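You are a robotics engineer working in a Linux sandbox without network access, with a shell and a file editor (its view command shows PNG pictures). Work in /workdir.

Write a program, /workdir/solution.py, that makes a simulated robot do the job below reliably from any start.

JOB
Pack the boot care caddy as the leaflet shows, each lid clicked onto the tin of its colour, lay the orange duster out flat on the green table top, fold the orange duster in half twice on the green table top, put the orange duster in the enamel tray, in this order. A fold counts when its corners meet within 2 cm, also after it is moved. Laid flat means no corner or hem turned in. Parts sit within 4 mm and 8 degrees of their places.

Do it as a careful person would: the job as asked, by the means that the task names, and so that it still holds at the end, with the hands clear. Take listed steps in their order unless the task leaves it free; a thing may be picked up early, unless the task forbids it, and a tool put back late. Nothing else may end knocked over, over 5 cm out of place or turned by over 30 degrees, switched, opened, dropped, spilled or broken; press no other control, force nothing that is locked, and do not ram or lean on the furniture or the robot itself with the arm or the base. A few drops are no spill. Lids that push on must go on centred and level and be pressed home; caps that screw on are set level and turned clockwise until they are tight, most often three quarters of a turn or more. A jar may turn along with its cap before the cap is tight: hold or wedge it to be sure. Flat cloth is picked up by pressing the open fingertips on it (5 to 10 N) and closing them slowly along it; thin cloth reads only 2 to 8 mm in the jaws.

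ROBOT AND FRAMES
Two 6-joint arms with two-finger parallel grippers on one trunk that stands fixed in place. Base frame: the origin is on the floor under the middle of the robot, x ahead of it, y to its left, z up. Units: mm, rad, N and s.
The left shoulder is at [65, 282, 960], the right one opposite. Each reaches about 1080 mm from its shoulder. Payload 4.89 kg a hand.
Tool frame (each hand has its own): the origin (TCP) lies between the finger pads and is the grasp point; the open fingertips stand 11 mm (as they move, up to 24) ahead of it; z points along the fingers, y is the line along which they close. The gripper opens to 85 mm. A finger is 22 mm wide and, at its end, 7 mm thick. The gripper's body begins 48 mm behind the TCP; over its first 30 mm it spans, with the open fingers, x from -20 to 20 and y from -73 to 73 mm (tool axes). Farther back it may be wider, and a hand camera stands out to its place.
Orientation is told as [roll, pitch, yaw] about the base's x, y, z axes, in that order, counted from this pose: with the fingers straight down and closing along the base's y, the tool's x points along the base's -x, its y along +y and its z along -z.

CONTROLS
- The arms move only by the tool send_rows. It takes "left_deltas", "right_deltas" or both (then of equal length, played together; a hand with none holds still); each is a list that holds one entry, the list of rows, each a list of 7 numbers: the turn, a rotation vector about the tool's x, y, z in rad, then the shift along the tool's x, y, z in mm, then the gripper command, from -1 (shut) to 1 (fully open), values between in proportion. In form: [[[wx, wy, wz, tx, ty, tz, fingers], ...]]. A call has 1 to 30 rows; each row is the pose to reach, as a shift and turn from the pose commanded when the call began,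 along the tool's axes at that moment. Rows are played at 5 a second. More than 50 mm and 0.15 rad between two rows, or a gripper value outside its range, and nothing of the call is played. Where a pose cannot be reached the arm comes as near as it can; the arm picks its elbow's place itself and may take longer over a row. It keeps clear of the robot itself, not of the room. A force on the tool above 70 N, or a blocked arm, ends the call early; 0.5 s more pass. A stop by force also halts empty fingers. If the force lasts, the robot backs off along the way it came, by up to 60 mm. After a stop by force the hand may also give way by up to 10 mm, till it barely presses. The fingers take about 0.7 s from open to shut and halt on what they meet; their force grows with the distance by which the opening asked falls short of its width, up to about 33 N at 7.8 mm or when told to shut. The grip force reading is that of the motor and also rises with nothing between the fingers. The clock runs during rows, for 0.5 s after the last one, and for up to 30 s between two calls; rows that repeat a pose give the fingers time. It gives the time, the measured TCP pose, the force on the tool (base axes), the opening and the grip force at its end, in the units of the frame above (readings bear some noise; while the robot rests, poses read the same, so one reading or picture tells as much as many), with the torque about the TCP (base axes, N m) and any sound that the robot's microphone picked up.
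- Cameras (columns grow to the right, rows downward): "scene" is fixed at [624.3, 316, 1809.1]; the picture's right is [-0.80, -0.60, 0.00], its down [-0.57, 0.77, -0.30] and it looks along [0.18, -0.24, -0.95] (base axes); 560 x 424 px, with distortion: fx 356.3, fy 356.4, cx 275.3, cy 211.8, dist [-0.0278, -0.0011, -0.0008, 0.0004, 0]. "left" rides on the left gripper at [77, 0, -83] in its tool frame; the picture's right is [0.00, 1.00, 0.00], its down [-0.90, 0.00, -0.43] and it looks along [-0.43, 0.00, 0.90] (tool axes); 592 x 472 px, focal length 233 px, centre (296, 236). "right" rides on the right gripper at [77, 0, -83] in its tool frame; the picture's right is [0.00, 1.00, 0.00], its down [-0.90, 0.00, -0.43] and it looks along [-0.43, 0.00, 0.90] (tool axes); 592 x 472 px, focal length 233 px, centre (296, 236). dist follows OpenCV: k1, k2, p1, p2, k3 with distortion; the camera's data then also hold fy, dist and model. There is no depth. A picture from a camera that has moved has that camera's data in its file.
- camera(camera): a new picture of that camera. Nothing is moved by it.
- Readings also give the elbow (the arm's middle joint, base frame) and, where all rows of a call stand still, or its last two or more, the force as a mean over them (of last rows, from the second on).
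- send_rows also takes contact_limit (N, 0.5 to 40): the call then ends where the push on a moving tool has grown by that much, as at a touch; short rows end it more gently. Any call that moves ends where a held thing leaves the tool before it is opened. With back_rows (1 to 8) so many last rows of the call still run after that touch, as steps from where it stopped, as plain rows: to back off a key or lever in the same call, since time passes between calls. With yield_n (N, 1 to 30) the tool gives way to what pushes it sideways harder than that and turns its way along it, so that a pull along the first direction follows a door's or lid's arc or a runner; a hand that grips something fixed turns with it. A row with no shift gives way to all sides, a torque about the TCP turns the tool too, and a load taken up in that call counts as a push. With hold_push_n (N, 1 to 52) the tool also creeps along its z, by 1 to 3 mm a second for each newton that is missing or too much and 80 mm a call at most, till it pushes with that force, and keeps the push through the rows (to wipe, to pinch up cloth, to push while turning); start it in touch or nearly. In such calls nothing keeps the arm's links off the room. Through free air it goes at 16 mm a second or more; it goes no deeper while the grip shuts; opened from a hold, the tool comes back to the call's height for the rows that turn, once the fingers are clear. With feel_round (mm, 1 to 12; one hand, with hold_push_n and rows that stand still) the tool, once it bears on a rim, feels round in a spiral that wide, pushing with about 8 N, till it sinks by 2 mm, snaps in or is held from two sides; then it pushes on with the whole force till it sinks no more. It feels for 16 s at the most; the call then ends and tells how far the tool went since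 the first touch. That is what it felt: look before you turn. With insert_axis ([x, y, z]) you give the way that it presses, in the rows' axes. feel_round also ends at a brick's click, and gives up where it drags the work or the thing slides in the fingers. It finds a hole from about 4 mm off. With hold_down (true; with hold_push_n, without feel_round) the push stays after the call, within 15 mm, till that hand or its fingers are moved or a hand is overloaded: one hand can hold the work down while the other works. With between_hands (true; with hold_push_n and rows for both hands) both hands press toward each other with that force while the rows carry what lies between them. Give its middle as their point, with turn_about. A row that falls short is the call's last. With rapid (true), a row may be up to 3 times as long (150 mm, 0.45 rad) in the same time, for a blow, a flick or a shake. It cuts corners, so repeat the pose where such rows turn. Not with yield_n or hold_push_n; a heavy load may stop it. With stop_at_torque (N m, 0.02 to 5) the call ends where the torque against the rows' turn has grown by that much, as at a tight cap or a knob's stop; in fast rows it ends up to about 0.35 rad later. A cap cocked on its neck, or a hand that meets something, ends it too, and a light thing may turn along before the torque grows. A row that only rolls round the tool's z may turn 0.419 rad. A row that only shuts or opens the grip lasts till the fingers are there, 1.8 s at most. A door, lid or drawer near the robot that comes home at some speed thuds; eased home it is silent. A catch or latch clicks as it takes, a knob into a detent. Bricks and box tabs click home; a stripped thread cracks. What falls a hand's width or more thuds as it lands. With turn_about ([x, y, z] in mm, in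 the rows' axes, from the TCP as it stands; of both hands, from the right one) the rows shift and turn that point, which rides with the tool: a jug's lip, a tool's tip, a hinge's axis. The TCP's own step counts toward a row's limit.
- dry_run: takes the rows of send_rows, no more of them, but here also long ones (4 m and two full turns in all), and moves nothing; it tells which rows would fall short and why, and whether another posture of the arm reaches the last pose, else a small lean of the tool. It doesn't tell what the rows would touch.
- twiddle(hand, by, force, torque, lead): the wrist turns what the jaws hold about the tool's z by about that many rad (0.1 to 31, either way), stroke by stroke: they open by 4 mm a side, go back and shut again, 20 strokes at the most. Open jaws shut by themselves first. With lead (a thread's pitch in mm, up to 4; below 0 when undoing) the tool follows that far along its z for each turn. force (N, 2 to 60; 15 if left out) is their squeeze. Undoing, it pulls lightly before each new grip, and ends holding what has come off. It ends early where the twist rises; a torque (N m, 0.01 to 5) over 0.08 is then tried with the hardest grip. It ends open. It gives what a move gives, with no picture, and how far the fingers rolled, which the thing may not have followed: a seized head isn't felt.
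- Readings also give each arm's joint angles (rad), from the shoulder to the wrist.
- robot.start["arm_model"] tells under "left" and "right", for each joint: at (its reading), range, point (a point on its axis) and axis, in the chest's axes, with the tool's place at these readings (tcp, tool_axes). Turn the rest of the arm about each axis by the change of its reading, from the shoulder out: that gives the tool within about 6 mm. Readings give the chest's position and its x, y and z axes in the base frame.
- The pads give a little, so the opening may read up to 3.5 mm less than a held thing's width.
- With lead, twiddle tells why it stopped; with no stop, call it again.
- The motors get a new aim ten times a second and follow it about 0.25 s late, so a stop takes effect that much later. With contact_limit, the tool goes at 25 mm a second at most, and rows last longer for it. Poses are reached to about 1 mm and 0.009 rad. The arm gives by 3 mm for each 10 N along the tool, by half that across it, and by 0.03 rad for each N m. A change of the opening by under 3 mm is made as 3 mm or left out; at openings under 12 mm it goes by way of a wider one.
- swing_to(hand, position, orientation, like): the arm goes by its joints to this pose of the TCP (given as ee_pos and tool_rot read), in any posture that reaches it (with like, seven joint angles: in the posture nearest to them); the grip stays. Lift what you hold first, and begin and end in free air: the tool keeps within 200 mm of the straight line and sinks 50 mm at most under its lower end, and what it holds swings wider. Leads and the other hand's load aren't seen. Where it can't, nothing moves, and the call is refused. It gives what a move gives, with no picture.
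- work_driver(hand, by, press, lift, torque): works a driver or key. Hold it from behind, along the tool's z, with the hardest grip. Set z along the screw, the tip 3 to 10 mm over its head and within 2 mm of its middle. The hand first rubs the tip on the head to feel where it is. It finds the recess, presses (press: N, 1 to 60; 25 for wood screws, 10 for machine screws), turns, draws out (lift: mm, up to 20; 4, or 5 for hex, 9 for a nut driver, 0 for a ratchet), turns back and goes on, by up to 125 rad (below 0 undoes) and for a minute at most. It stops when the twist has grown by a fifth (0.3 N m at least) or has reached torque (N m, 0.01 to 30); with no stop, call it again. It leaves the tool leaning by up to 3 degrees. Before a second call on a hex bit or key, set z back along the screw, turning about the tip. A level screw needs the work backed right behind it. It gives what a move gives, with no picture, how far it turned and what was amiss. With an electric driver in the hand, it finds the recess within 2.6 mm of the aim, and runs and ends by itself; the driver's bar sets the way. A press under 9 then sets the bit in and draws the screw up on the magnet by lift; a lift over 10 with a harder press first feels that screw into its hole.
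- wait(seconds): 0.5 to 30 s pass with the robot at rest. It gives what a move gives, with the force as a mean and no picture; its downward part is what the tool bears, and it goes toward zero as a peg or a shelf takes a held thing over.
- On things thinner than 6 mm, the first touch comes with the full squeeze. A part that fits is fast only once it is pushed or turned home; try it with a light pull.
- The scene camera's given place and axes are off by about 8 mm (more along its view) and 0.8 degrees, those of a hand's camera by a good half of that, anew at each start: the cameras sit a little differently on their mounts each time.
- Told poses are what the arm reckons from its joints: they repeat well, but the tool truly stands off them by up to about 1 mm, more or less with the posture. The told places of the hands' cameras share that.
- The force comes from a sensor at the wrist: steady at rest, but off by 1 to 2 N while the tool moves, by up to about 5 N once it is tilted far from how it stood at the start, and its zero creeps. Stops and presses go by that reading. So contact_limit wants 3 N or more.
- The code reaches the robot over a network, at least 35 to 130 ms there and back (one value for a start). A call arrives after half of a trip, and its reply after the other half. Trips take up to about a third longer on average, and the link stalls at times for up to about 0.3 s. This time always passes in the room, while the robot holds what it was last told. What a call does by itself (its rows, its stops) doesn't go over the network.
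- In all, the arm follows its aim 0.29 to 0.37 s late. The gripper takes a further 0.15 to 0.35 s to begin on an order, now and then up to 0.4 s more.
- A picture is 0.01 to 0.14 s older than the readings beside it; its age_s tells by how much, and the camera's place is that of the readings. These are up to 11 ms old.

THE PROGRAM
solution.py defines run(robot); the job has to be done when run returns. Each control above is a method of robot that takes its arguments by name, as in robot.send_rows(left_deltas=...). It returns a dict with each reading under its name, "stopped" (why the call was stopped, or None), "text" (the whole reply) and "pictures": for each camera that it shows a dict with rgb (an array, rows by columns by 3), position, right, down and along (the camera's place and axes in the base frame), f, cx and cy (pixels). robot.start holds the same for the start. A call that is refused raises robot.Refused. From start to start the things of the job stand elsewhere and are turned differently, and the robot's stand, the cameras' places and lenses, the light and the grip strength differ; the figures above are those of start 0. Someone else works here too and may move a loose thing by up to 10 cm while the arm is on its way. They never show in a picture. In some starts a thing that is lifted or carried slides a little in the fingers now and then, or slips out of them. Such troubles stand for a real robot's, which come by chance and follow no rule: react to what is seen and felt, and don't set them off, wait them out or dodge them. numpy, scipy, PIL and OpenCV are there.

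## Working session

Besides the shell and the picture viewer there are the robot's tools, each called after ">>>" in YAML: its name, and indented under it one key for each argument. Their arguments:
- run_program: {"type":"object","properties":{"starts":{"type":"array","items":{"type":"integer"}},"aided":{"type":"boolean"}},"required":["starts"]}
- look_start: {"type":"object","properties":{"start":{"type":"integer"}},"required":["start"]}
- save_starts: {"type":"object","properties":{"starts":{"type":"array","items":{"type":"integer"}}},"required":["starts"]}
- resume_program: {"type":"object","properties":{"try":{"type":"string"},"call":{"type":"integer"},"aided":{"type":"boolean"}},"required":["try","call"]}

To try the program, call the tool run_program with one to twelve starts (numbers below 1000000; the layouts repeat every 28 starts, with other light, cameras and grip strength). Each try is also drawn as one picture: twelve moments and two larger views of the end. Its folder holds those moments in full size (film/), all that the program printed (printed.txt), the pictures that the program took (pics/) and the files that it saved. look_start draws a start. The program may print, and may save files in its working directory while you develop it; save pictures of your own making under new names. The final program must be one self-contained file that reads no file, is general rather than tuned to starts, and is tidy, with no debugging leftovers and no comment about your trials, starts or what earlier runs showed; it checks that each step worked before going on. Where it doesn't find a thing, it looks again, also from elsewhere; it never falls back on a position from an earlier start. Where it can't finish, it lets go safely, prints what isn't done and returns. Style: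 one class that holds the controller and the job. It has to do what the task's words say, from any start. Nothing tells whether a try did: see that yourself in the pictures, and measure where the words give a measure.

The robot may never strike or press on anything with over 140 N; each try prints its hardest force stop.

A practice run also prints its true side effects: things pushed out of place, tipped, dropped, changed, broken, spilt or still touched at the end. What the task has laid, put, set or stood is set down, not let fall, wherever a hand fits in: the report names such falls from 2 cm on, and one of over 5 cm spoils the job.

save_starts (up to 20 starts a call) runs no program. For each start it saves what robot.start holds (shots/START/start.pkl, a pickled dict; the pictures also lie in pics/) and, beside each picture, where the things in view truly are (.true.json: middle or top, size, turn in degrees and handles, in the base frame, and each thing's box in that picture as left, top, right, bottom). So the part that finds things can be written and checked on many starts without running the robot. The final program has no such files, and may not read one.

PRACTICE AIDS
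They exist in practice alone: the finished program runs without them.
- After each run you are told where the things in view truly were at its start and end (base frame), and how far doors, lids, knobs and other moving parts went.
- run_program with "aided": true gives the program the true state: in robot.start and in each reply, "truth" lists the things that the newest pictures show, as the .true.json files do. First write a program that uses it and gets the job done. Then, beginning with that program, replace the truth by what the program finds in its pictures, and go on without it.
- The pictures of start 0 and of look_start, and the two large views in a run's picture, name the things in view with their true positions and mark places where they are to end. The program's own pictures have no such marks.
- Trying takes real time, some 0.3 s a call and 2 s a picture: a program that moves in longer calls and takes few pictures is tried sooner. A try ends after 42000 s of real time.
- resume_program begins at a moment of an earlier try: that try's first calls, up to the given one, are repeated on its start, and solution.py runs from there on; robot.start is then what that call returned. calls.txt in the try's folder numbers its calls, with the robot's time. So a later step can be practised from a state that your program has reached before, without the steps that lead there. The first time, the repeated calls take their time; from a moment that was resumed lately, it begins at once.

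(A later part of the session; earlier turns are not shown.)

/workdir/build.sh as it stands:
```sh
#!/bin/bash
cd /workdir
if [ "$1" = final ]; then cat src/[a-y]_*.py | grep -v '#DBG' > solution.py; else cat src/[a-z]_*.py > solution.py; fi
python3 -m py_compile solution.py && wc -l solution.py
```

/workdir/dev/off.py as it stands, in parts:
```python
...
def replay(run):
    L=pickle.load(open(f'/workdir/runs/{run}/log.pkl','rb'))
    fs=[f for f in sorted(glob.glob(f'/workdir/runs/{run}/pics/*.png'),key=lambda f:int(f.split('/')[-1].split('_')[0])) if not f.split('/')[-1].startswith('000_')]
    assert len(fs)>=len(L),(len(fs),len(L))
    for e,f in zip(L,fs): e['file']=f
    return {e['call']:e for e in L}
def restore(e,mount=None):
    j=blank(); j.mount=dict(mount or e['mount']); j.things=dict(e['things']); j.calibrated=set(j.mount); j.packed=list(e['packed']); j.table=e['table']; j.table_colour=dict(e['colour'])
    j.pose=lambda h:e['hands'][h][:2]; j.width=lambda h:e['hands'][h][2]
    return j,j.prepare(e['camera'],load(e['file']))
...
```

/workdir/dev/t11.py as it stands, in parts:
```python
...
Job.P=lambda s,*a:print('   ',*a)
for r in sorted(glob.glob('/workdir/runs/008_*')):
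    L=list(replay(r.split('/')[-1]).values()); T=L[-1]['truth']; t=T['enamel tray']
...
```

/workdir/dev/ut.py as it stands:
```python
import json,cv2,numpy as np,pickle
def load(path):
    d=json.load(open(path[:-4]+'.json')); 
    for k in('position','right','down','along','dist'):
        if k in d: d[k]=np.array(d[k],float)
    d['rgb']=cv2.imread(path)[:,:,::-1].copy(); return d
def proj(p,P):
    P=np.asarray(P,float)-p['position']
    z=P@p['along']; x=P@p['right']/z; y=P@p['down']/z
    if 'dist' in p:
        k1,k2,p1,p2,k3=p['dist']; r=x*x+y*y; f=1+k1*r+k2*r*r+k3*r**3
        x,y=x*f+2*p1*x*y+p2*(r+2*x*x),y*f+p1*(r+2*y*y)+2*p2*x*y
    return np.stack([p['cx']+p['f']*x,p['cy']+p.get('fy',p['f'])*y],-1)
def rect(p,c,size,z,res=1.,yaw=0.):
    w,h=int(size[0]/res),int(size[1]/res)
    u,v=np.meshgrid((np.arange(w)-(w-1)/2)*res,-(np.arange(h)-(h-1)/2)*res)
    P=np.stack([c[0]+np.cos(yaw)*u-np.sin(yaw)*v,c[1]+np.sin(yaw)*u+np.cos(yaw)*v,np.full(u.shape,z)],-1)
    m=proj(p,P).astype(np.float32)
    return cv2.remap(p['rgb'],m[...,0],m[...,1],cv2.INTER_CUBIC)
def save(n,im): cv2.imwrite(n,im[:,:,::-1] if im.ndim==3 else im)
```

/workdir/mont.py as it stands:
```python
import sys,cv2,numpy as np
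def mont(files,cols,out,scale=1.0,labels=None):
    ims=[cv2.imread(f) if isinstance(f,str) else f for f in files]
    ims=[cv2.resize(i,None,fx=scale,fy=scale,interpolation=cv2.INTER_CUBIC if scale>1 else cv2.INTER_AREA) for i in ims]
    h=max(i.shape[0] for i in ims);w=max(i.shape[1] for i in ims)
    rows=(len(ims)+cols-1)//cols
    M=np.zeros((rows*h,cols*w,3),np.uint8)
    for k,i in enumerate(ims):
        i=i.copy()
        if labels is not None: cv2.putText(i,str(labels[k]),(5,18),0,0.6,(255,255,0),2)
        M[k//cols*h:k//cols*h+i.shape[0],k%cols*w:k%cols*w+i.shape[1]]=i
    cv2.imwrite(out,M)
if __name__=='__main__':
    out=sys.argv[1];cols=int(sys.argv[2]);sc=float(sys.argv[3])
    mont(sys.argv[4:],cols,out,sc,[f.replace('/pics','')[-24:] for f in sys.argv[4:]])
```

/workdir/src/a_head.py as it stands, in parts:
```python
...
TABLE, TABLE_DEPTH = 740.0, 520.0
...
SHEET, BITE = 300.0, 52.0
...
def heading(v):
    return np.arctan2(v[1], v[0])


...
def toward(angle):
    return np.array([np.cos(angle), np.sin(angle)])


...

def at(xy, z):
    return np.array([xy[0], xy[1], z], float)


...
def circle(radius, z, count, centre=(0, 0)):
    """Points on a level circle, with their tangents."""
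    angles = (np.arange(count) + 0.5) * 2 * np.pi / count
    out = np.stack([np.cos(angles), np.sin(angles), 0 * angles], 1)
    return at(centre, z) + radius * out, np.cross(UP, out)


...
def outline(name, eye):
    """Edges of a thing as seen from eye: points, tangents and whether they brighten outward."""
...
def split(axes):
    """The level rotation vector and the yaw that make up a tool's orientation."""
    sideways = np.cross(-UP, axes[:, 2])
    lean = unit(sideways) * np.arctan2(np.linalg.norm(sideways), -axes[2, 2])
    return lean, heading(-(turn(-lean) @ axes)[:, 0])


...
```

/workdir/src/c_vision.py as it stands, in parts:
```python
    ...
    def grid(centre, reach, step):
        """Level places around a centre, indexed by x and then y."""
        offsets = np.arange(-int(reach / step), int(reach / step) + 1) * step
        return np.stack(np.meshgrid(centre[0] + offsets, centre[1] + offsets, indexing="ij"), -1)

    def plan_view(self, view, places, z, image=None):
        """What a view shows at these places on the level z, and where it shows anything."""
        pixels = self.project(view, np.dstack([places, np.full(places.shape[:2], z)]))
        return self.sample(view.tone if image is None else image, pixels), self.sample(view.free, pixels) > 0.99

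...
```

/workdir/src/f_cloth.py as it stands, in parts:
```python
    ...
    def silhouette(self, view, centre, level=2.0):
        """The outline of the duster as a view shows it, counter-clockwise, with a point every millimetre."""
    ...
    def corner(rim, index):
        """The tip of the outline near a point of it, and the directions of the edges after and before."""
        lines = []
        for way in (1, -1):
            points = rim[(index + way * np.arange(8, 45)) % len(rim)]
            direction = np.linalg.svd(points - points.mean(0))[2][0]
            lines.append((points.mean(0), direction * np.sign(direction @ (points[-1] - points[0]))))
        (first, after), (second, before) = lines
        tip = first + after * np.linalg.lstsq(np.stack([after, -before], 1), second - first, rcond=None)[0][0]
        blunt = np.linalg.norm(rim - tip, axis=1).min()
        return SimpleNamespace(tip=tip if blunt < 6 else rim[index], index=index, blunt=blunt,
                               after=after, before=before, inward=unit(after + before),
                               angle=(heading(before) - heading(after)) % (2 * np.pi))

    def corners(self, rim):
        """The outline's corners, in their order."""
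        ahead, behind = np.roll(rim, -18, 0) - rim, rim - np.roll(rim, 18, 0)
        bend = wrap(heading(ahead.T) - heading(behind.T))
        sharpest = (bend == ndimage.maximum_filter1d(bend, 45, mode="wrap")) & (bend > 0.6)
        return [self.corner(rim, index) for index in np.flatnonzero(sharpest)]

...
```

```bash
cd /workdir && cat src/e_caddy.py src/y_run.py src/z_debug.py; cat dev/res.sh dev/show.sh dev/x6.py; ls dev
```

```text
    # ---------------------------------------------------------------- packing the caddy

    def seat(self, name):
        return compose(self.things[CADDY], (np.array(SEATS[name], float), np.eye(3)))

    @staticmethod
    def hold(shape, pitch, shift):
        """The tool's pose in the frame of a part that it grips at this pitch, so far from its middle."""
        axes = tool_axes(0, pitch)
        tip = np.array([shift + 6 * np.tan(pitch), 0, GRIP_HEIGHT[shape] + 11 * abs(np.sin(pitch))])
        return tip - fingertip(2 * SIZE[shape][1]) * axes[:, 2], axes

    def best_turn(self, name, pose, hold, spare, lift, rolls=(0,)):
        """The turn of a part about its upright axis, and its roll, that suit the hand best at this pose."""
        hand, shape = self.packer, shape_of(name)
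        others = {other: place for other, place in self.things.items() if other != name}
        best = None
        for yaw in np.radians(np.arange(0, 360, 180 if shape == "brush" else 12)):
            for roll in rolls:
                twist = spin(yaw) @ turn((roll, 0, 0))
                tool = compose((pose[0], pose[1] @ twist), hold)
                if self.reaches(hand, tool, 3) and self.reaches(hand, raised(tool, lift), 3):
                    room = self.room(tool, 2 * SIZE[shape][1] + spare, others)
                    cost = (160 * abs(roll) + 1.5 * abs(self.posture(hand, tool)[2])
                            - 0.4 * min(room, 15) - 5 * min(room - 1.5, 0))
                    if best is None or cost < best.cost:
                        best = SimpleNamespace(cost=cost, twist=twist, roll=roll, room=room, tool=tool)
                    break
        return best

    def plan(self, name):
        """Chooses how to hold a part so that the hand reaches, and has room at, both ends of its way."""
        shape = shape_of(name)
        rolls = np.radians(sorted(np.arange(-18, 19, 1.5), key=abs)) if shape == "brush" else (0,)
        pitches = np.radians(sorted(np.arange(-30, 31, 5), key=abs))
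        best = None
        for pitch, shift in itertools.product(pitches, (0, -12, 12, -24, 24) if shape == "brush" else (0,)):
            cost = 20 * abs(pitch) + 0.1 * abs(shift)
            if best and cost - 10 > best.cost:
                continue
            hold = self.hold(shape, pitch, shift)
            put = self.best_turn(name, self.seat(name), hold, 5, 28, rolls)
            take = put and self.best_turn(name, self.things[name], hold, 12, 40, rolls[:13])
            if take and (best is None or cost + put.cost + take.cost < best.cost):
                best = SimpleNamespace(cost=cost + put.cost + take.cost, hold=hold, put=put, take=take)
        return best

    def take(self, name):
        """Picks a part up from the table; gives the plan by which it is held."""
        hand, shape = self.packer, shape_of(name)
        width, height = 2 * SIZE[shape][1], SIZE[shape][2]
        for _ in range(4):
            if name not in self.things and not self.search(name):
                return None
            plan, before = self.plan(name), self.things[name]
            if plan is None:
                return None
            opening = width + np.clip(8 + plan.take.room, 7, 16)
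            over = raised(plan.take.tool, 92 - GRIP_HEIGHT[shape])
            self.travel(hand, over, over[0][2], opening=opening, settle=2)
            if not self.update(self.look(hand), before[0], 170, name):
                self.search(name)
                continue
            plan = self.plan(name)
            if plan is None or np.linalg.norm(self.things[name][0] - before[0]) > 25:
                continue
            tool = plan.take.tool
            opening = width + np.clip(8 + plan.take.room, 7, 16)
            self.travel(hand, raised(tool, max(height, 34) + 8 - GRIP_HEIGHT[shape]), over[0][2] - 3,
                        opening=opening, settle=1)
            if not self.move(hand, tool, contact_limit=5):
                self.grip(hand, 0)
                if abs(self.width(hand) - width + 0.5) < 3:
                    return plan
                self.grip(hand, opening)
            self.move(hand, raised(self.pose(hand), 80))
        return None

    def holds(self, name):
        return abs(self.width(self.packer) - 2 * SIZE[shape_of(name)][1] + 0.5) < 4

    def carry_height(self, name, goal):
        """The level of a carried part's foot that takes it and the hand over all that stands on its way."""
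        start, level = self.pose(self.packer)[0], TABLE + 62
        for other, (position, _) in self.things.items():
            gap = min(np.linalg.norm((start + share * (goal - start) - position)[:2]) for share in np.linspace(0, 1, 30))
            if other != name and gap < 130:
                level = max(level, position[2] + SIZE[shape_of(other)][2] + 12)
        return level

    def see_in_hand(self, view, name, held):
        """Where a held part sits in the tool's frame, as it may have slid or tipped between the pads."""
        tool = self.pose(self.packer)
        expected = compose(tool, held)
        lengthwise, closing, upright = expected[1].T

        def shift(direction, size):
            return (*size * direction, 0, 0, 0)

        def tip(size):
            return (*np.cross(upright * SIZE[shape_of(name)][2], size * closing), *size * closing)

        firm = self.fit(view, name, expected, [shift(lengthwise, 2.5)], slight=[shift(closing, 2)])
        loose = [self.fit(view, name, expected, [shift(lengthwise, size), shift(upright, size), tip(0.03 * size)],
                          slight=[shift(closing, 2)]) for size in (3, 7, 14)]
        fit = min(filter(None, loose), key=lambda fit: fit.error, default=None)
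        self.dbg_hand(name, view, firm, fit, expected)  #DBG
        if firm and (fit is None or firm.error < fit.error + (0.35 if name == "black brush" else 0.15)):
            fit = firm
        return compose(invert(tool), fit.pose) if fit and fit.support > 0.6 else None

    def see_caddy(self, view, others):
        """Brings the caddy's pose up to date from a view; tells how far it had moved."""
        before = self.things[CADDY]
        fit = self.fit(view, CADDY, before, self.level_freedoms("caddy", 6), others)
        if not fit or fit.support < 0.7:
            fit = self.detect(view, [CADDY], before[0], 260).get(CADDY)
        self.dbg_caddy(view, fit)  #DBG
        if not fit or fit.support < 0.7:
            return None
        self.things[CADDY] = fit.pose
        self.things.update({name: self.seat(name) for name in self.packed})
        return np.linalg.norm(fit.pose[0] - before[0]) + 100 * np.linalg.norm(fit.pose[1][:, 0] - before[1][:, 0])

    def over_seat(self, name, plan, held, height):
        """The tool pose that has a held part's foot so high over its seat, as upright as the arm can make it."""
        position, axes = self.seat(name)
        planned = axes @ plan.put.twist @ plan.hold[1]
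        tipped = Rotation.from_matrix(axes @ plan.put.twist @ held[1].T @ planned.T).as_rotvec()
        for share in (1, 0.75, 0.5, 0.25, 0) if np.linalg.norm(tipped) > 0.05 else (0,):
            tool = turn(share * tipped) @ planned
            pose = position - tool @ held[0], tool
            if self.reaches(self.packer, raised(pose, 20)):
                break
        return raised(pose, height)

    def sight_seat(self, name, plan, held):
        """Hovers over a part's seat until the caddy is seen to stand still; gives how the part is held."""
        hand = self.packer
        for attempt in range(5):
            seat = self.seat(name)[0]
            over = self.over_seat(name, plan, held, TABLE + 62 - seat[2])
            level = self.carry_height(name, seat) + plan.hold[0][2]
            self.travel(hand, over, level, settle=2)
            for rise in (0, 70, 160):
                if rise:
                    self.move(hand, raised(over, rise), settle=2)
                if not self.holds(name):
                    return None
                view = self.look(hand)
                held = held if rise else self.see_in_hand(view, name, held) or held
                others = {other: pose for other, pose in self.things.items() if other != CADDY}
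                moved = self.see_caddy(view, {**others, name: compose(self.pose(hand), held)})
                if moved is not None:
                    break
            if moved is None or moved < 12:
                break
        return held

    def put(self, name, plan):
        """Carries the held part to its seat, sets it in and lets go."""
        hand, shape = self.packer, shape_of(name)
        held, depth = invert(plan.hold), 8 if shape == "lid" else 14
        del self.things[name]
        for _ in range(4):
            held = self.sight_seat(name, plan, held)
            if held is None:
                return False
            home = self.over_seat(name, plan, held, 0)
            for _ in range(2):
                self.move(hand, raised(home, depth + 4 + 14 * abs(plan.put.roll)), settle=1)
            self.move(hand, raised(home, -3), contact_limit=6)
            self.dbg('touch', name, self.pose(hand)[0] - home[0])  #DBG
            if self.pose(hand)[0][2] - home[0][2] > depth / 2 and self.holds(name):
                self.press(hand, 12, 5, feel_round=5)
                self.dbg('felt', name, self.pose(hand)[0] - home[0])  #DBG
                self.move(hand, raised(self.pose(hand), home[0][2] - 3 - self.pose(hand)[0][2]), contact_limit=6)
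                self.dbg('touch', name, self.pose(hand)[0] - home[0])  #DBG
            if self.pose(hand)[0][2] - home[0][2] < depth / 2:
                break
        else:
            return False
        self.grip(hand, 2 * SIZE[shape][1] + np.clip(3 + plan.put.room, 5, 10))
        self.move(hand, raised(self.pose(hand), 30 if shape == "lid" else 60))
        return True

    def click(self, name):
        """Presses a lid home on its tin with the shut fingertips."""
        hand, axes = self.packer, self.pose(self.packer)[1]
        lowest = fingertip(0) * axes[:, 2] - 9 * np.clip(10 * axes[2, 0], -1, 1) * axes[:, 0]
        top = self.seat(name)[0] + SIZE["lid"][2] * UP - lowest, axes
        self.move(hand, raised(top, 25), opening=0, settle=3)
        self.move(hand, raised(top, -3), contact_limit=5)
        self.dbg('on lid', name, self.pose(hand)[0] - top[0])  #DBG
        for _ in range(2):
            if not self.snapped():
                self.press(hand, 52, 8)
                self.dbg('pressed', name, self.pose(hand)[0] - top[0])  #DBG
        self.move(hand, raised(top, 50))
        return self.snapped()

    def snapped(self):
        return any("snap" in sound or "click" in sound for sound in self.heard)

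    def sits(self, name):
        """Looks whether a part stands in its seat."""
        seat = self.seat(name)
        view = self.look_at(self.packer, seat[0] + 20 * UP, 190, opening=85)
        others = {other: pose for other, pose in self.things.items() if other != CADDY}
        self.see_caddy(view, {**others, name: seat})
        seat = self.seat(name)
        fit = self.fit(view, name, seat, self.level_freedoms(shape_of(name), 2), others)
        self.dbg_sits(name, view, fit, others)  #DBG
        return True

    def pack(self):
        for name in SEATS:
            for _ in range(3):
                plan = self.take(name)
                self.dbg_plan(name, plan)  #DBG
                self.heard.clear()
                if plan and self.put(name, plan) and (shape_of(name) != "lid" or self.click(name)) and self.sits(name):
                    self.packed.append(name)
                    self.things[name] = self.seat(name)
                    break
            else:
                return False
        return True

    def run(self):
        ok = self.survey()
        self.dbg_survey()  #DBG
        print('packed', ok and self.pack())
        self.look_at(self.packer, self.things[CADDY][0], 260, opening=85)
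        self.look_at(self.packer, at((720, 100), TABLE), 380, opening=85)
        self.park(self.packer)
        self.look('scene')
        d = np.array(TRUTH['orange duster']['centre'])
        hand = 'right' if d[1] < 0 else 'left'
        self.look_at(hand, d - (80, 0, 0), 330, opening=85)
        self.park(hand)


def run(robot):
    Job(robot).run()


import time, pickle, traceback
np.set_printoptions(precision=1, suppress=True, linewidth=200)
NAMES={'boot care caddy':'wooden caddy','black polish tin':'black tin','red polish tin':'red tin','green polish tin':'green tin','black tin lid':'black lid','red tin lid':'red lid','green tin lid':'green lid','black shoe brush':'black brush','yellow shoe brush':'yellow brush','leather oil bottle':'oil bottle'}
TRUTH={}; LOG=[]; T0=time.time()
def dprint(*a,**k):
    with open('dbg.txt','a') as f: print(*a,file=f)
class Spy:
    def __init__(s,r):
        s.r=r; s.start=r.start; s.Refused=r.Refused; s.n=0; s.take(r.start)
    def take(s,o):
        t=o.get('truth') or []
        for x in (t if isinstance(t,list) else t['things']): TRUTH[NAMES.get(x['name'],x['name'])]=dict(x,call=s.n)
        s.t=o.get('time_s',getattr(s,'t',0))
    def __getattr__(s,k):
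        def f(**kw):
            s.n+=1; o=getattr(s.r,k)(**kw); s.take(o)
            extra=[l for l in o['text'].split('\n') if l and not l.startswith(('left','right','chest','time_s','truth')) ] if k!='camera' else []
            if extra: dprint(f'   [{s.n} t={s.t}]',' | '.join(extra)[:330],flush=True)
            return o
        return f
def _P(self,*a): dprint(f'{self.robot.n:3} t={self.robot.t:.0f} r={time.time()-T0:.0f}',*a,flush=True)
def _err(name,pose):
    t=TRUTH.get(name)
    if not t: return ''
    c=pose[0]+pose[1][:,2]*SIZE[shape_of(name)][2]/2
    y=np.degrees(wrap(2*(heading(pose[1][:,0])-np.radians(t['yaw'])))/2) if shape_of(name) in('caddy','brush') else 0
    return f"err {c-t['centre']} yaw {y:.1f} tilt {np.degrees(np.arccos(pose[1][2,2])):.1f}/{t['tilt']} @{t['call']}"
def dbg(self,tag,name,*a):
    h=self.packer; _P(self,tag,name,*a,'F',self.force(h),'w',self.width(h))
def dbg_hand(self,name,view,firm,fit,exp):
    R=self.pose(self.packer)[1]
    _P(self,' inhand',name,*[f and f'e {f.error:.2f} s {f.support:.2f} d {(f.pose[0]-exp[0])@R} {np.degrees(Rotation.from_matrix(f.pose[1]@exp[1].T).as_rotvec()@R[:,1]):.1f} |' for f in(firm,fit)],'exp',_err(name,exp))
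def dbg_sits(self,name,view,f,others):
    s=self.seat(name)
    _P(self,' SITS',name,f and f'e {f.error:.2f} s {f.support:.2f} shown {f.shown:.2f} col {self.colour_match(view,name,f.pose,others):.2f} d {f.pose[0]-s[0]}',_err(name,s))
def dbg_caddy(self,view,fit):
    _P(self,' caddy',fit and (f'sup {fit.support:.2f} shown {fit.shown:.2f}',_err(CADDY,fit.pose)))
def dbg_plan(self,name,p):
    _P(self,'TOOK',name,p and f'pitch {np.degrees(np.arcsin(p.hold[1][0,2])):.0f} hold {p.hold[0]} room {p.take.room:.1f} {p.put.room:.1f} roll {np.degrees(p.put.roll):.1f} w {self.width(self.packer)}',name in self.things and _err(name,self.things[name]))
def dbg_survey(self):
    _P(self,'mount',{h:m*[1,1,1,1e3,1e3,1e3] for h,m in self.mount.items()},self.table and (self.table.axes[:,1]*100,self.table.low,self.table.high))
    for n in [CADDY,*SEATS]: dprint('    ',n,_err(n,self.things[n]) if n in self.things else 'MISSING')
for f in (dbg_sits,dbg,dbg_hand,dbg_caddy,dbg_plan,dbg_survey): setattr(Job,f.__name__,f)
Job.P=_P
_look=Job.look
def look(self,c):
    v=_look(self,c)
    LOG.append(dict(call=self.robot.n,camera=c,hands=v.hands,mount=dict(self.mount),things=dict(self.things),packed=list(self.packed),table=self.table,truth={k:x for k,x in TRUTH.items()},colour=dict(self.table_colour),extra=dict(bench=self.bench,duster=self.duster,pinched=dict(self.pinched))))
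    pickle.dump(LOG,open('log.pkl','wb')); return v
Job.look=look
import base64
def DT():
    d=TRUTH.get('orange duster',{}); return np.array(d.get('own_corners',np.zeros((4,3))),float)
def dbg2(self,tag):
    _P(self,tag,*[f'{h} tip {self.tip(h)} F {self.force(h)} w {self.width(h)} |' for h in SIDE if self.opening[h]<60])
def dbg_cloth(self,seen):
    d=TRUTH.get('orange duster',{})
    _P(self,'CLOTH',seen and f'area {seen.area:.0f} centre {seen.centre} cut {seen.cut}','open',d.get('lies_open'),'top',d.get('top_z'),DT().astype(int).tolist(),'@',d.get('call'))
    if seen is None: return
    c=np.round(seen.centre); pl=self.grid(c,220,1)
    im=np.ascontiguousarray(self.plan_view(seen.view,pl,TABLE+2,np.asarray(seen.view.lens['rgb']))[0][::-1,::-1,::-1])
    px=lambda p:(int(220-(p[1]-c[1])),int(220-(p[0]-c[0])))
    for q in seen.rim[::4]: cv2.circle(im,px(q),0,(255,255,0),-1)
    for k,q in enumerate(DT()): cv2.circle(im,px(q),3,(255,0,0),1); cv2.putText(im,f'{k}:{q[2]-740:.0f}',px(q+(0,-5,0)),0,.4,(255,0,0),1)
    cv2.putText(im,f"{self.robot.n} c{c.astype(int)} A{seen.area/900:.0f} open {d.get('lies_open')} top {d.get('top_z',0)-740:.0f}",(3,432),0,.45,(0,0,0),1)
    self.last=(im,px,f'cloth_{self.robot.n:03}.png'); cv2.imwrite(self.last[2],im)
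def dbg_tray(self,g):
    t=TRUTH.get('enamel tray',{}); _P(self,'TRAY',f'{g[0]:.2f}',g[1],np.degrees(g[2]),t.get('centre'),t.get('yaw'))
def dbg_hang(self):
    if HANG: self.look('scene'); self.dbg2('hang'); self.dbg_cloth(None)
HANG=True
Job.dbg_tray=dbg_tray; Job.dbg_hang=dbg_hang
def dbg_spots(self,spots,best):
    _P(self,'stance',best and {h:(round(np.degrees(wrap(w.yaw))),round(np.degrees(w.pitch))) for h,w in best[1].items()},best and round(best[0]))
    im,px,name=self.last
    for h,(p,u,*_) in spots.items():
        cv2.arrowedLine(im,px(p-34*u),px(p),(0,0,255) if h=='right' else (0,160,0),2)
    cv2.imwrite(name,im)
Job.dbg_spots=dbg_spots
Job.dbg2=dbg2; Job.dbg_cloth=dbg_cloth
def run(robot):
    try:
        j=Job(Spy(robot))
        if robot.start['time_s']>1:
            states=pickle.loads(base64.b64decode(STATE))
            e=states[min(states,key=lambda t:abs(t-robot.start['time_s']))] if len(states)>1 else list(states.values())[0]
            for k,v in e.items(): setattr(j,k,v)
            for h in SIDE: j.opening[h]=0. if j.width(h)<12 else j.width(h)
            experiment(j)
        elif 'fresh' in globals(): fresh(j)
        else: j.run()
    except Exception: print(traceback.format_exc())
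#!/bin/bash
# res.sh EXPFILE RUN... : solution for resumed tries (state of the last look of each run)
cd /workdir; ./build.sh >/dev/null
X=$1; shift
python3 - "$@" >> solution.py <<'P'
import sys,pickle,base64
S={}
for r in sys.argv[1:]:
    r,_,c=r.partition(':')
    L=pickle.load(open(f'/workdir/runs/{r}/log.pkl','rb')); e=L[-1]
    lines=[l.split() for l in open(f'/workdir/runs/{r}/calls.txt') if l.split() and l.split()[0].isdigit()]
    t=float([l for l in lines if not c or l[0]==c][-1][1])
    S[t]=dict(mount=e['mount'],things=e['things'],packed=e['packed'],table=e['table'],table_colour=e['colour'],calibrated=set(e['mount']),**e.get('extra',{}))
print('STATE=',repr(base64.b64encode(pickle.dumps(S)).decode()))
P
cat $X >> solution.py; python3 -m py_compile solution.py
#!/bin/bash
# show.sh RUNPREFIX : log and montage of the plan views
cd /workdir
for r in runs/$1*; do echo $r; tail -8 $r/printed.txt | grep -v '^$' | cut -c1-200; grep -v -e 'force on the tool changed' $r/dbg.txt | grep -v -E "${2:-zzzz}" | cut -c1-190; done
python3 mont.py v/a.png 4 ${3:-0.9} runs/$1*/cloth_*.png
def experiment(j):
    j.prepare_bench()
    j.open_out(j.see_duster(),0)
    j.lay_hem()
    for k in range(3):
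        s=j.see_duster()
        if j.lies_flat(s): break
        hem=j.find_hem(s)
        if not hem: return
        j.relay(hem)
    else: s=j.see_duster(); j.square(s)
    j.fold_first(s)
    j.square(j.see_duster())
colstat.py
e1.py
e2.py
e3.py
kin0.py
off.py
res.sh
show.sh
t1.py
t10.py
t11.py
t12.py
t13.py
t2.py
t3.py
t4.py
t5.py
t6.py
t7.py
t8.py
t9.py
ut.py
x1.py
x2.py
x3.py
x4.py
x5.py
x6.py
xlib.py
```

```bash
cd /workdir && ls runs | tail -30; dev/show.sh 019 zzzz 0.9 | tail -40; python3 - <<'P'
import json,glob
f=sorted(glob.glob('shots/14/**/*scene*.true.json',recursive=True)+glob.glob('shots/14/*scene*.true.json'))
print(f[:2])
d=json.load(open(f[0]))
for t in (d if isinstance(d,list) else d['things']):
    if 'duster' in t['name'] or 'tray' in t['name']: print(t)
P
python3 mont.py v/b.png 4 0.9 runs/018*/cloth_*.png
```

```text
008_start123
008_start124
008_start125
008_start126
008_start133
009_start113
010_start113
011_start113
012_start10
012_start11
012_start15
012_start16
012_start2
012_start21
012_start23
012_start25
012_start26
012_start4
012_start6
012_start7
013_start1
013_start11
013_start23
013_start25
014_start115
015_start126
016_start126
017_start126
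018_start126
019_start126
runs/019_start126
    j.open_out(j.see_duster(),0)
    ~~~~~~~~~~^^^^^^^^^^^^^^^^^^
  File "solution.py", line 1396, in open_out
    first = self.lift_heap(seen, attempt)
  File "solution.py", line 1372, in lift_heap
    raise RuntimeError("the duster was not caught")
RuntimeError: the duster was not caught
  3 t=278 r=9 TRAY 0.85 [ 745. -225.  740.] 74.99999999999999 [745.0, -221.0, 752.0] -105.0
  8 t=288 r=23 site 111.2387520703293 [728  20] -2.5444437451708134e-14 -18.0
 10 t=297 r=36 pushed
 13 t=300 r=41  caddy ('sup 0.88 shown 0.40', 'err [ 0.1 -0.4  0. ] yaw 0.4 tilt 0.0/0 @13')
 17 t=307 r=50 site 17.497424215930714 [756  64] -2.5444437451708134e-14 14.0
 20 t=315 r=58 CLOTH area 24167 centre [ 938.2 -362.2] cut False open 0.26 top 814.0 [[1018, -285, 744], [1033, -343, 749], [842, -368, 741], [925, -268, 747]] @ 20
 20 t=315 r=58 stance {'right': (0, 5)} 4
 24 t=322 r=71 pressed right tip [ 983.9 -270.7  741.2] F [-0.8  0.5  6.8] w 40.5 |
 25 t=325 r=78 pinched right tip [ 984.2 -253.   742.7] F [ 0.2 -5.2  6.8] w 0.0 |
['shots/14/pics/000_scene.true.json']
{'name': 'orange duster', 'centre': [956.0, -359.0, 762.0], 'corners': [[1038.0, -304.0, 744.0], [925.0, -268.0, 747.0], [826.0, -391.0, 754.0], [956.0, -439.0, 745.0]], 'top_z': 814.0, 'own_corners': [[1018.0, -285.0, 744.0], [1033.0, -343.0, 749.0], [842.0, -368.0, 741.0], [925.0, -268.0, 747.0]], 'lies_open': 0.26, 'box': [424, 155, 499, 234]}
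{'name': 'tray', 'top': [745.0, -221.0, 744.0], 'size': [194.0, 184.0], 'yaw': -105.0}
{'name': 'enamel tray', 'centre': [745.0, -221.0, 752.0], 'size': [200.0, 190.0, 25.0], 'yaw': -105.0, 'tilt': 0, 'foot_top_z': [740.0, 765.0], 'box': [343, 214, 455, 325]}
```

View /workdir/v/b.png

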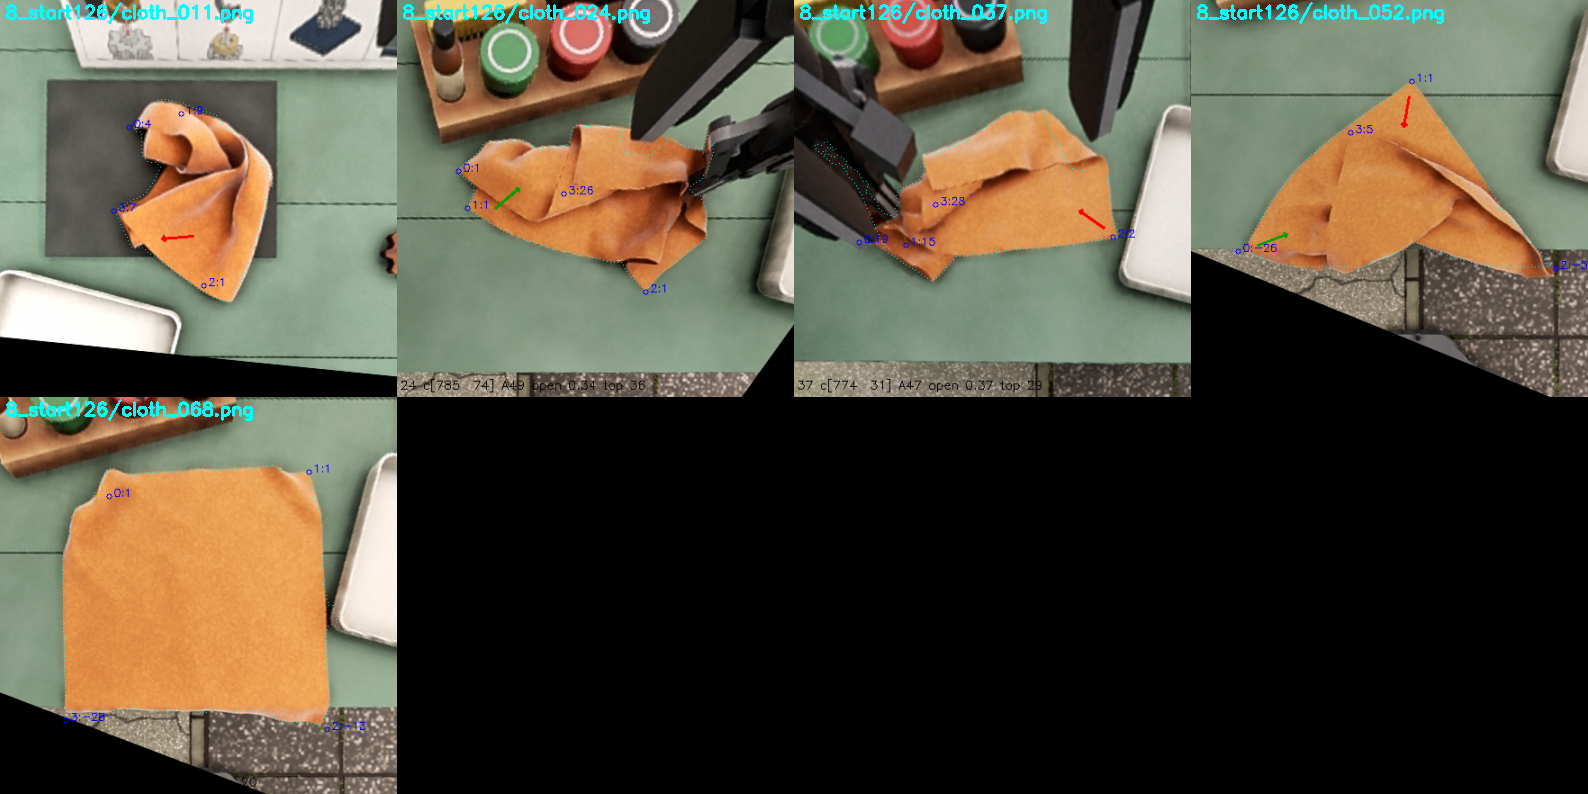

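```bash
cd /workdir && python3 mont.py v/a.png 4 1.0 runs/019*/cloth_*.png runs/012*/cloth_0[0-1]*.png 2>&1 | tail -1; ls runs/012_start10; cat dev/x3.py | head -60
```

```text
calls.txt
dbg.txt
film
film.png
log.pkl
pics
printed.txt
solution.py
Z=np.zeros(3)
def fresh(j):
    j.look('scene')
    d=np.array(TRUTH['orange duster']['centre']); hand='right' if d[1]<0 else 'left'
    ax=spin(-np.pi/2) if hand=='right' else np.eye(3)
    j.table=SimpleNamespace(axes=ax,low=np.array([-2000,-2000]),high=np.array([2000,2000]),back=1110 if hand=='right' else d[1]+165)
    def show(tag):
        j.look('scene'); t=TRUTH.get('enamel tray'); j.dbg2(tag); j.dbg_cloth(None); j.P('   tray',t and (t['centre'],t['yaw'],t['tilt'],t['call']))
    show('start')
    back=ax[:2,1]; 
    if hand=='right': p=d[:2]+(-40,20); inward=np.array([0,1.])
    else: p=d[:2]+(-25,-20); inward=np.array([-.3,.95])
    y=j.pinch({hand:(p,inward)},opening=40,clear=80)[hand]
    def st(q,z): return {hand:(at(q,TABLE+z),y,Z)}
    j.sweep(st(p,120),settle=1); show(120)
    j.sweep(st(p,240),settle=1); show(240)
    j.sweep(st(p,380),settle=3); show(380)
```

View /workdir/v/a.png

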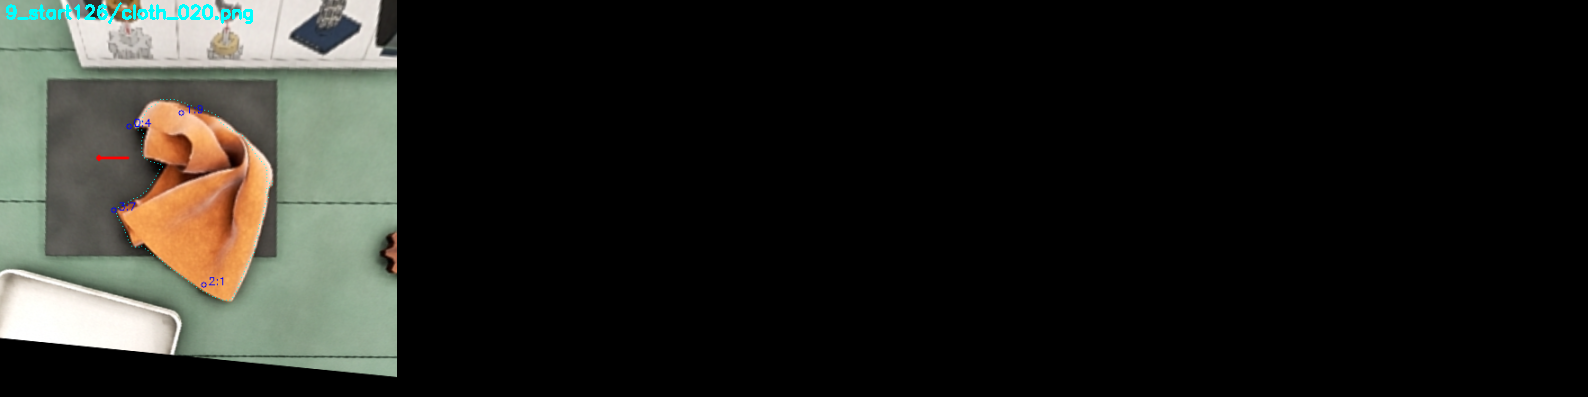

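```bash
cd /workdir && python3 - <<'P'
import json,glob,numpy as np
np.set_printoptions(suppress=True,linewidth=200)
for s in list(range(29))+[44,1012]:
    T={}
    for f in sorted(glob.glob(f'shots/{s}/pics/*.true.json')):
        d=json.load(open(f))
        for t in (d if isinstance(d,list) else d['things']): T[t['name']]=t
    t=T.get('orange duster'); tr=T.get('enamel tray'); c=T.get('boot care caddy')
    if not t: print(s,None); continue
    print(s,t['centre'][:2],(np.array(t['own_corners'])-(*t['centre'][:2],740)).astype(int).tolist(),t['lies_open'],t['top_z'],'| tray',tr and (tr['centre'][:2],tr['yaw']),'| caddy',c and (c['centre'][:2],c['yaw']))
P
```

```text
0 [941.0, -319.0] [[56, 71, 4], [67, 14, 10], [-113, -21, 1], [-48, 99, 7]] 0.28 822.0 | tray ([726.0, -229.0], -95.0) | caddy ([956.0, 351.0], -92.0)
1 [938.0, -393.0] [[56, 76, 7], [66, 15, 13], [-106, -11, 1], [-41, 95, 5]] 0.27 819.0 | tray ([727.0, -347.0], -91.0) | caddy ([957.0, 293.0], -122.0)
2 [952.0, -349.0] [[74, 69, 7], [80, 1, 4], [-103, 7, 1], [-17, 90, 7]] 0.28 815.0 | tray ([740.0, -289.0], -97.0) | caddy ([942.0, 282.0], 109.0)
3 [950.0, -360.0] [[104, 66, 13], [77, 17, 11], [-104, 1, 1], [-40, 97, 5]] 0.28 806.0 | tray ([717.0, -239.0], -96.0) | caddy ([936.0, 190.0], 76.0)
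4 [950.0, -398.0] [[51, 66, 14], [68, 12, 7], [-112, 3, 1], [-35, 105, 4]] 0.27 811.0 | tray ([723.0, -375.0], -84.0) | caddy ([916.0, 132.0], 87.0)
5 [930.0, -335.0] [[70, 67, 4], [88, 9, 7], [-87, 5, 1], [-71, 82, 2]] 0.26 800.0 | tray ([729.0, -257.0], -106.0) | caddy ([938.0, 215.0], 73.0)
6 [952.0, -366.0] [[113, 40, 4], [87, 5, 4], [-110, -14, 1], [-64, 103, 4]] 0.32 805.0 | tray ([738.0, -353.0], -104.0) | caddy ([951.0, 167.0], 83.0)
7 [951.0, -336.0] [[49, 78, 4], [73, 15, 10], [-88, 0, 1], [-57, 85, 5]] 0.23 817.0 | tray ([746.0, -376.0], -81.0) | caddy ([920.0, 197.0], -87.0)
8 [934.0, -309.0] [[80, 56, 9], [88, 2, 4], [-101, 17, 1], [-22, 114, 5]] 0.3 808.0 | tray ([721.0, -296.0], -94.0) | caddy ([949.0, 327.0], 96.0)
9 [943.0, -376.0] [[58, 66, 4], [82, 18, 5], [-84, 3, 19], [-59, 94, 6]] 0.28 812.0 | tray ([737.0, -313.0], -79.0) | caddy ([966.0, 296.0], -71.0)
10 [931.0, -355.0] [[75, 63, 6], [85, -20, 4], [-90, 17, 18], [-18, 115, 4]] 0.31 812.0 | tray None | caddy ([946.0, 277.0], -75.0)
11 [939.0, -324.0] [[68, 70, 4], [79, 8, 9], [-94, -5, 1], [-24, 77, 8]] 0.25 809.0 | tray ([739.0, -307.0], -99.0) | caddy ([917.0, 186.0], -92.0)
12 [955.0, -353.0] [[38, 70, 6], [75, 16, 12], [-96, -22, 1], [-58, 93, 5]] 0.27 821.0 | tray ([731.0, -286.0], -80.0) | caddy ([952.0, 210.0], 72.0)
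13 [942.0, -294.0] [[46, 75, 17], [83, 23, 9], [-100, -23, 1], [-46, 99, 5]] 0.28 820.0 | tray ([727.0, -242.0], -91.0) | caddy ([950.0, 309.0], 76.0)
14 [956.0, -359.0] [[62, 74, 4], [77, 16, 9], [-114, -9, 1], [-31, 91, 7]] 0.26 814.0 | tray ([745.0, -221.0], -105.0) | caddy ([928.0, 141.0], 104.0)
15 [942.0, -343.0] [[72, 66, 4], [81, -7, 14], [-97, 10, 24], [-25, 106, 7]] 0.28 817.0 | tray ([747.0, -314.0], -87.0) | caddy ([933.0, 289.0], -93.0)
16 [1020.0, 445.0] [[-76, 75, 4], [8, 102, 11], [4, -74, 22], [-83, -71, 5]] 0.25 810.0 | tray None | caddy ([390.0, 502.0], 174.0)
17 [961.0, -448.0] [[47, 72, 16], [68, 33, 9], [-107, 6, 1], [-36, 105, 4]] 0.27 818.0 | tray ([754.0, -312.0], -93.0) | caddy ([926.0, 202.0], -94.0)
18 [953.0, -384.0] [[62, 73, 8], [81, 16, 8], [-99, 2, 1], [-31, 81, 4]] 0.24 810.0 | tray ([731.0, -315.0], -78.0) | caddy ([959.0, 300.0], 64.0)
19 [943.0, -335.0] [[72, 79, 9], [65, 15, 17], [-108, 1, 1], [-19, 89, 5]] 0.27 812.0 | tray ([715.0, -183.0], -97.0) | caddy ([969.0, 362.0], -78.0)
20 [958.0, -383.0] [[52, 77, 9], [73, 1, 16], [-114, -7, 1], [-34, 102, 5]] 0.28 825.0 | tray ([713.0, -315.0], -88.0) | caddy ([971.0, 286.0], 82.0)
21 [937.0, -371.0] [[40, 71, 4], [81, 10, 10], [-103, -17, 1], [-49, 85, 5]] 0.25 818.0 | tray ([728.0, -339.0], -95.0) | caddy ([971.0, 293.0], 71.0)
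22 [942.0, -341.0] [[61, 77, 7], [86, 10, 9], [-100, 9, 1], [-37, 91, 4]] 0.26 812.0 | tray ([719.0, -243.0], -82.0) | caddy ([951.0, 247.0], 68.0)
23 [938.0, -355.0] [[81, 70, 15], [76, -5, 4], [-106, 9, 1], [-30, 102, 4]] 0.28 812.0 | tray ([727.0, -310.0], -95.0) | caddy ([935.0, 182.0], -89.0)
24 [948.0, -381.0] [[71, 67, 4], [92, -1, 7], [-103, -16, 1], [-22, 86, 4]] 0.28 802.0 | tray ([732.0, -331.0], -99.0) | caddy ([979.0, 297.0], 106.0)
25 [938.0, -340.0] [[85, 67, 4], [88, 2, 4], [-86, 5, 1], [-14, 89, 7]] 0.26 798.0 | tray ([738.0, -380.0], -86.0) | caddy ([924.0, 208.0], 80.0)
26 [970.0, 499.0] [[-64, 70, 4], [-2, 92, 4], [-10, -84, 20], [-93, -17, 4]] 0.26 809.0 | tray None | caddy ([447.0, 510.0], -149.0)
27 [942.0, -393.0] [[66, 76, 10], [77, 21, 7], [-90, -3, 1], [-59, 100, 4]] 0.29 820.0 | tray ([725.0, -390.0], -91.0) | caddy ([917.0, 233.0], -90.0)
28 [941.0, -319.0] [[56, 71, 4], [67, 14, 10], [-113, -21, 1], [-48, 99, 7]] 0.28 822.0 | tray ([726.0, -229.0], -95.0) | caddy ([956.0, 351.0], -92.0)
44 [1020.0, 445.0] [[-76, 75, 4], [8, 102, 11], [4, -74, 22], [-83, -71, 5]] 0.25 810.0 | tray None | caddy ([390.0, 502.0], 174.0)
1012 [950.0, -398.0] [[51, 66, 14], [68, 12, 7], [-112, 3, 1], [-35, 105, 4]] 0.27 811.0 | tray ([723.0, -375.0], -84.0) | caddy ([916.0, 132.0], 87.0)
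```

```bash
cd /workdir && python3 - <<'P'
import re
p='src/f_cloth.py'; s=open(p).read()
old=s[s.index("        return SimpleNamespace(tip=tip if blunt < 6"):s.index("    def corners(self, rim):")]
new='''        angle = (heading(before) - heading(after)) % (2 * np.pi)
        return SimpleNamespace(tip=tip if blunt < 6 else rim[index], index=index, blunt=blunt, angle=angle,
                               inward=toward(heading(after) + angle / 2))

'''
s=s.replace(old,new)
s=s.replace('''        return [self.corner(rim, index) for index in np.flatnonzero(sharpest)]''','''        found = [self.corner(rim, index) for index in np.flatnonzero(sharpest)]
        return [corner for corner in found if corner.angle < 2.3 and depth_in(rim, corner.tip + BITE * corner.inward) > 12]''')
open(p,'w').write(s)
p='src/a_head.py'; s=open(p).read()
s=s.replace('''def at(xy, z):''','''def depth_in(rim, place):
    """How far a place lies within an outline."""
    return cv2.pointPolygonTest(rim.astype(np.float32), tuple(map(float, place)), True)


def at(xy, z):''')
open(p,'w').write(s)
P
./build.sh; cat dev/off.py | head -50; ls runs/008_start113/pics | tail -6
```

```text
1593 solution.py
import sys,json,pickle,glob,time,numpy as np,cv2
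sys.path.insert(0,'/workdir/dev'); sys.path.insert(0,'/workdir')
from ut import load
from mont import mont
np.set_printoptions(precision=2,suppress=True,linewidth=200)
src=''.join(open(f).read() for f in sorted(glob.glob('/workdir/src/[a-y]_*.py')))
exec(compile(src,'sol','exec'),globals())
NAMES={'boot care caddy':'wooden caddy','black polish tin':'black tin','red polish tin':'red tin','green polish tin':'green tin','black tin lid':'black lid','red tin lid':'red lid','green tin lid':'green lid','black shoe brush':'black brush','yellow shoe brush':'yellow brush','leather oil bottle':'oil bottle'}
def truth(s):
    T={}
    for c in ['scene','left','right']:
        for t in json.load(open(f'/workdir/shots/{s}/pics/000_{c}.true.json'))['things']: T[NAMES.get(t['name'],t['name'])]=t
    return T
CAM=np.array([[0,1,0],[-0.9024,0,-0.4309],[-0.4309,0,0.9024]]).T
def blank():
    j=Job.__new__(Job); j.table_colour={}; j.mount={}; j.things={}; j.table=None; j.calibrated=set(); j.dbg_hand=lambda *a:None; j.dbg_caddy=lambda *a:None; j.packed=[]; j.packer='left'; j.state={'chest position':[0,0,960.]}; return j
def getview(j,path,width=85):
    p=load(path); cam=path[:-4].split('_')[-1]
    A=np.array([p['right'],p['down'],p['along']]).T; R=A@CAM.T; pos=p['position']-R@LENS
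    j.pose=lambda h:(pos,R); j.width=lambda h:width
    return j.prepare(cam,p)
def draw(j,view,fits,scale=1,mask=True):
    im=np.ascontiguousarray(np.asarray(view.lens['rgb'])[:,:,::-1]); im=cv2.resize(im,None,fx=scale,fy=scale,interpolation=cv2.INTER_CUBIC)
    if mask:
        cs,_=cv2.findContours(cv2.resize((view.free<.5).astype(np.uint8),None,fx=scale,fy=scale),cv2.RETR_LIST,cv2.CHAIN_APPROX_SIMPLE); cv2.drawContours(im,cs,-1,(255,0,255),1)
    for n,f in fits.items():
        if f is None: continue
        px=(j.project(view,f.pose[0]+f.local@f.pose[1].T)+.5)*scale-.5
        for q in px: cv2.circle(im,tuple(np.round(q*16).astype(int)),8,(255,255,0),-1,cv2.LINE_AA,4)
        cv2.putText(im,f'{n} {f.support:.2f}',tuple((px.mean(0)+[-30,-15*scale]).astype(int)),0,.4,(0,0,255),1)
    return im
def replay(run):
    L=pickle.load(open(f'/workdir/runs/{run}/log.pkl','rb'))
    fs=[f for f in sorted(glob.glob(f'/workdir/runs/{run}/pics/*.png'),key=lambda f:int(f.split('/')[-1].split('_')[0])) if not f.split('/')[-1].startswith('000_')]
    assert len(fs)>=len(L),(len(fs),len(L))
    for e,f in zip(L,fs): e['file']=f
    return {e['call']:e for e in L}
def restore(e,mount=None):
    j=blank(); j.mount=dict(mount or e['mount']); j.things=dict(e['things']); j.calibrated=set(j.mount); j.packed=list(e['packed']); j.table=e['table']; j.table_colour=dict(e['colour'])
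    j.pose=lambda h:e['hands'][h][:2]; j.width=lambda h:e['hands'][h][2]
    return j,j.prepare(e['camera'],load(e['file']))
def tpose(t,n):
    return np.array(t['centre'])-UP*SIZE[shape_of(n)][2]/2,spin(np.radians(t['yaw']))
191_left.json
191_left.png
193_scene.json
193_scene.png
195_right.json
195_right.png
```

```bash
cd /workdir && cat > dev/t14.py <<'P'
exec(open('/workdir/dev/off.py').read())
ims=[]
for r in sorted(glob.glob('/workdir/runs/008_*')):
    r=r.split('/')[-1]; L=replay(r); e=L[max(L)]
    j,v=restore(e); d=e['truth']['orange duster']
    seen=j.silhouette(v,d['centre'])
    c=np.round(seen.centre); pl=j.grid(c,150,1)
    im=np.ascontiguousarray(j.plan_view(v,pl,TABLE+2,np.asarray(v.lens['rgb']))[0][::-1,::-1,::-1])
    px=lambda p:(int(150-(p[1]-c[1])),int(150-(p[0]-c[0])))
    for k,q in enumerate(d['own_corners']): cv2.circle(im,px(q),3,(255,0,0),1); cv2.putText(im,f'{k}:{q[2]-740:.0f}',px(np.add(q,(0,-5,0))),0,.4,(255,255,0),1)
    for q in j.corners(seen.rim): cv2.arrowedLine(im,px(q.tip),px(q.tip+BITE*q.inward),(0,0,255),1)
    cv2.putText(im,r,(3,12),0,.4,(0,0,0),1); ims.append(im)
cv2.imwrite('/workdir/v/a.png',np.vstack([np.hstack(ims[k:k+4]) for k in (0,4,8)]))
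P
python3 dev/t14.py
```

```text
(no output)
```

View /workdir/v/a.png

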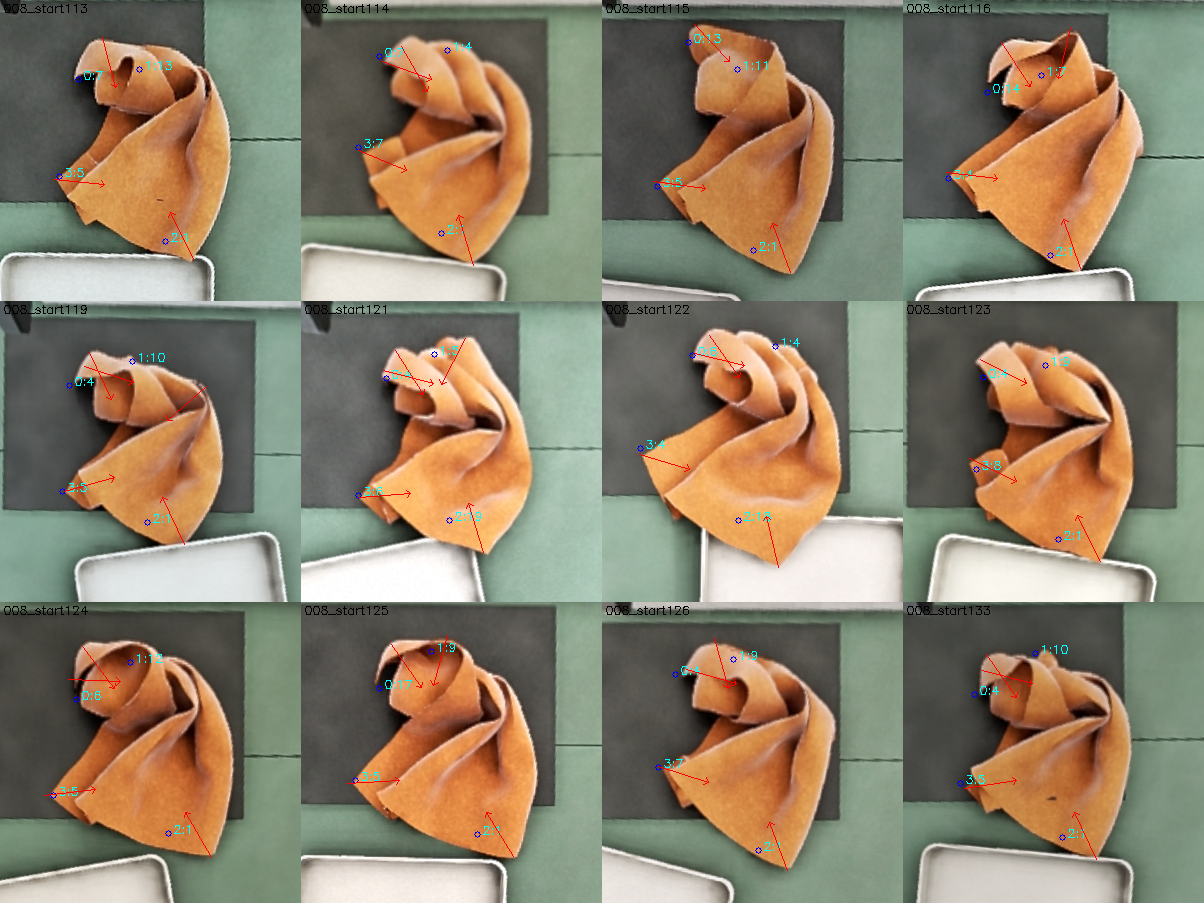

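```bash
cd /workdir && dev/res.sh dev/x6.py 008_start126:174 && echo ok
```

```text
ok
```

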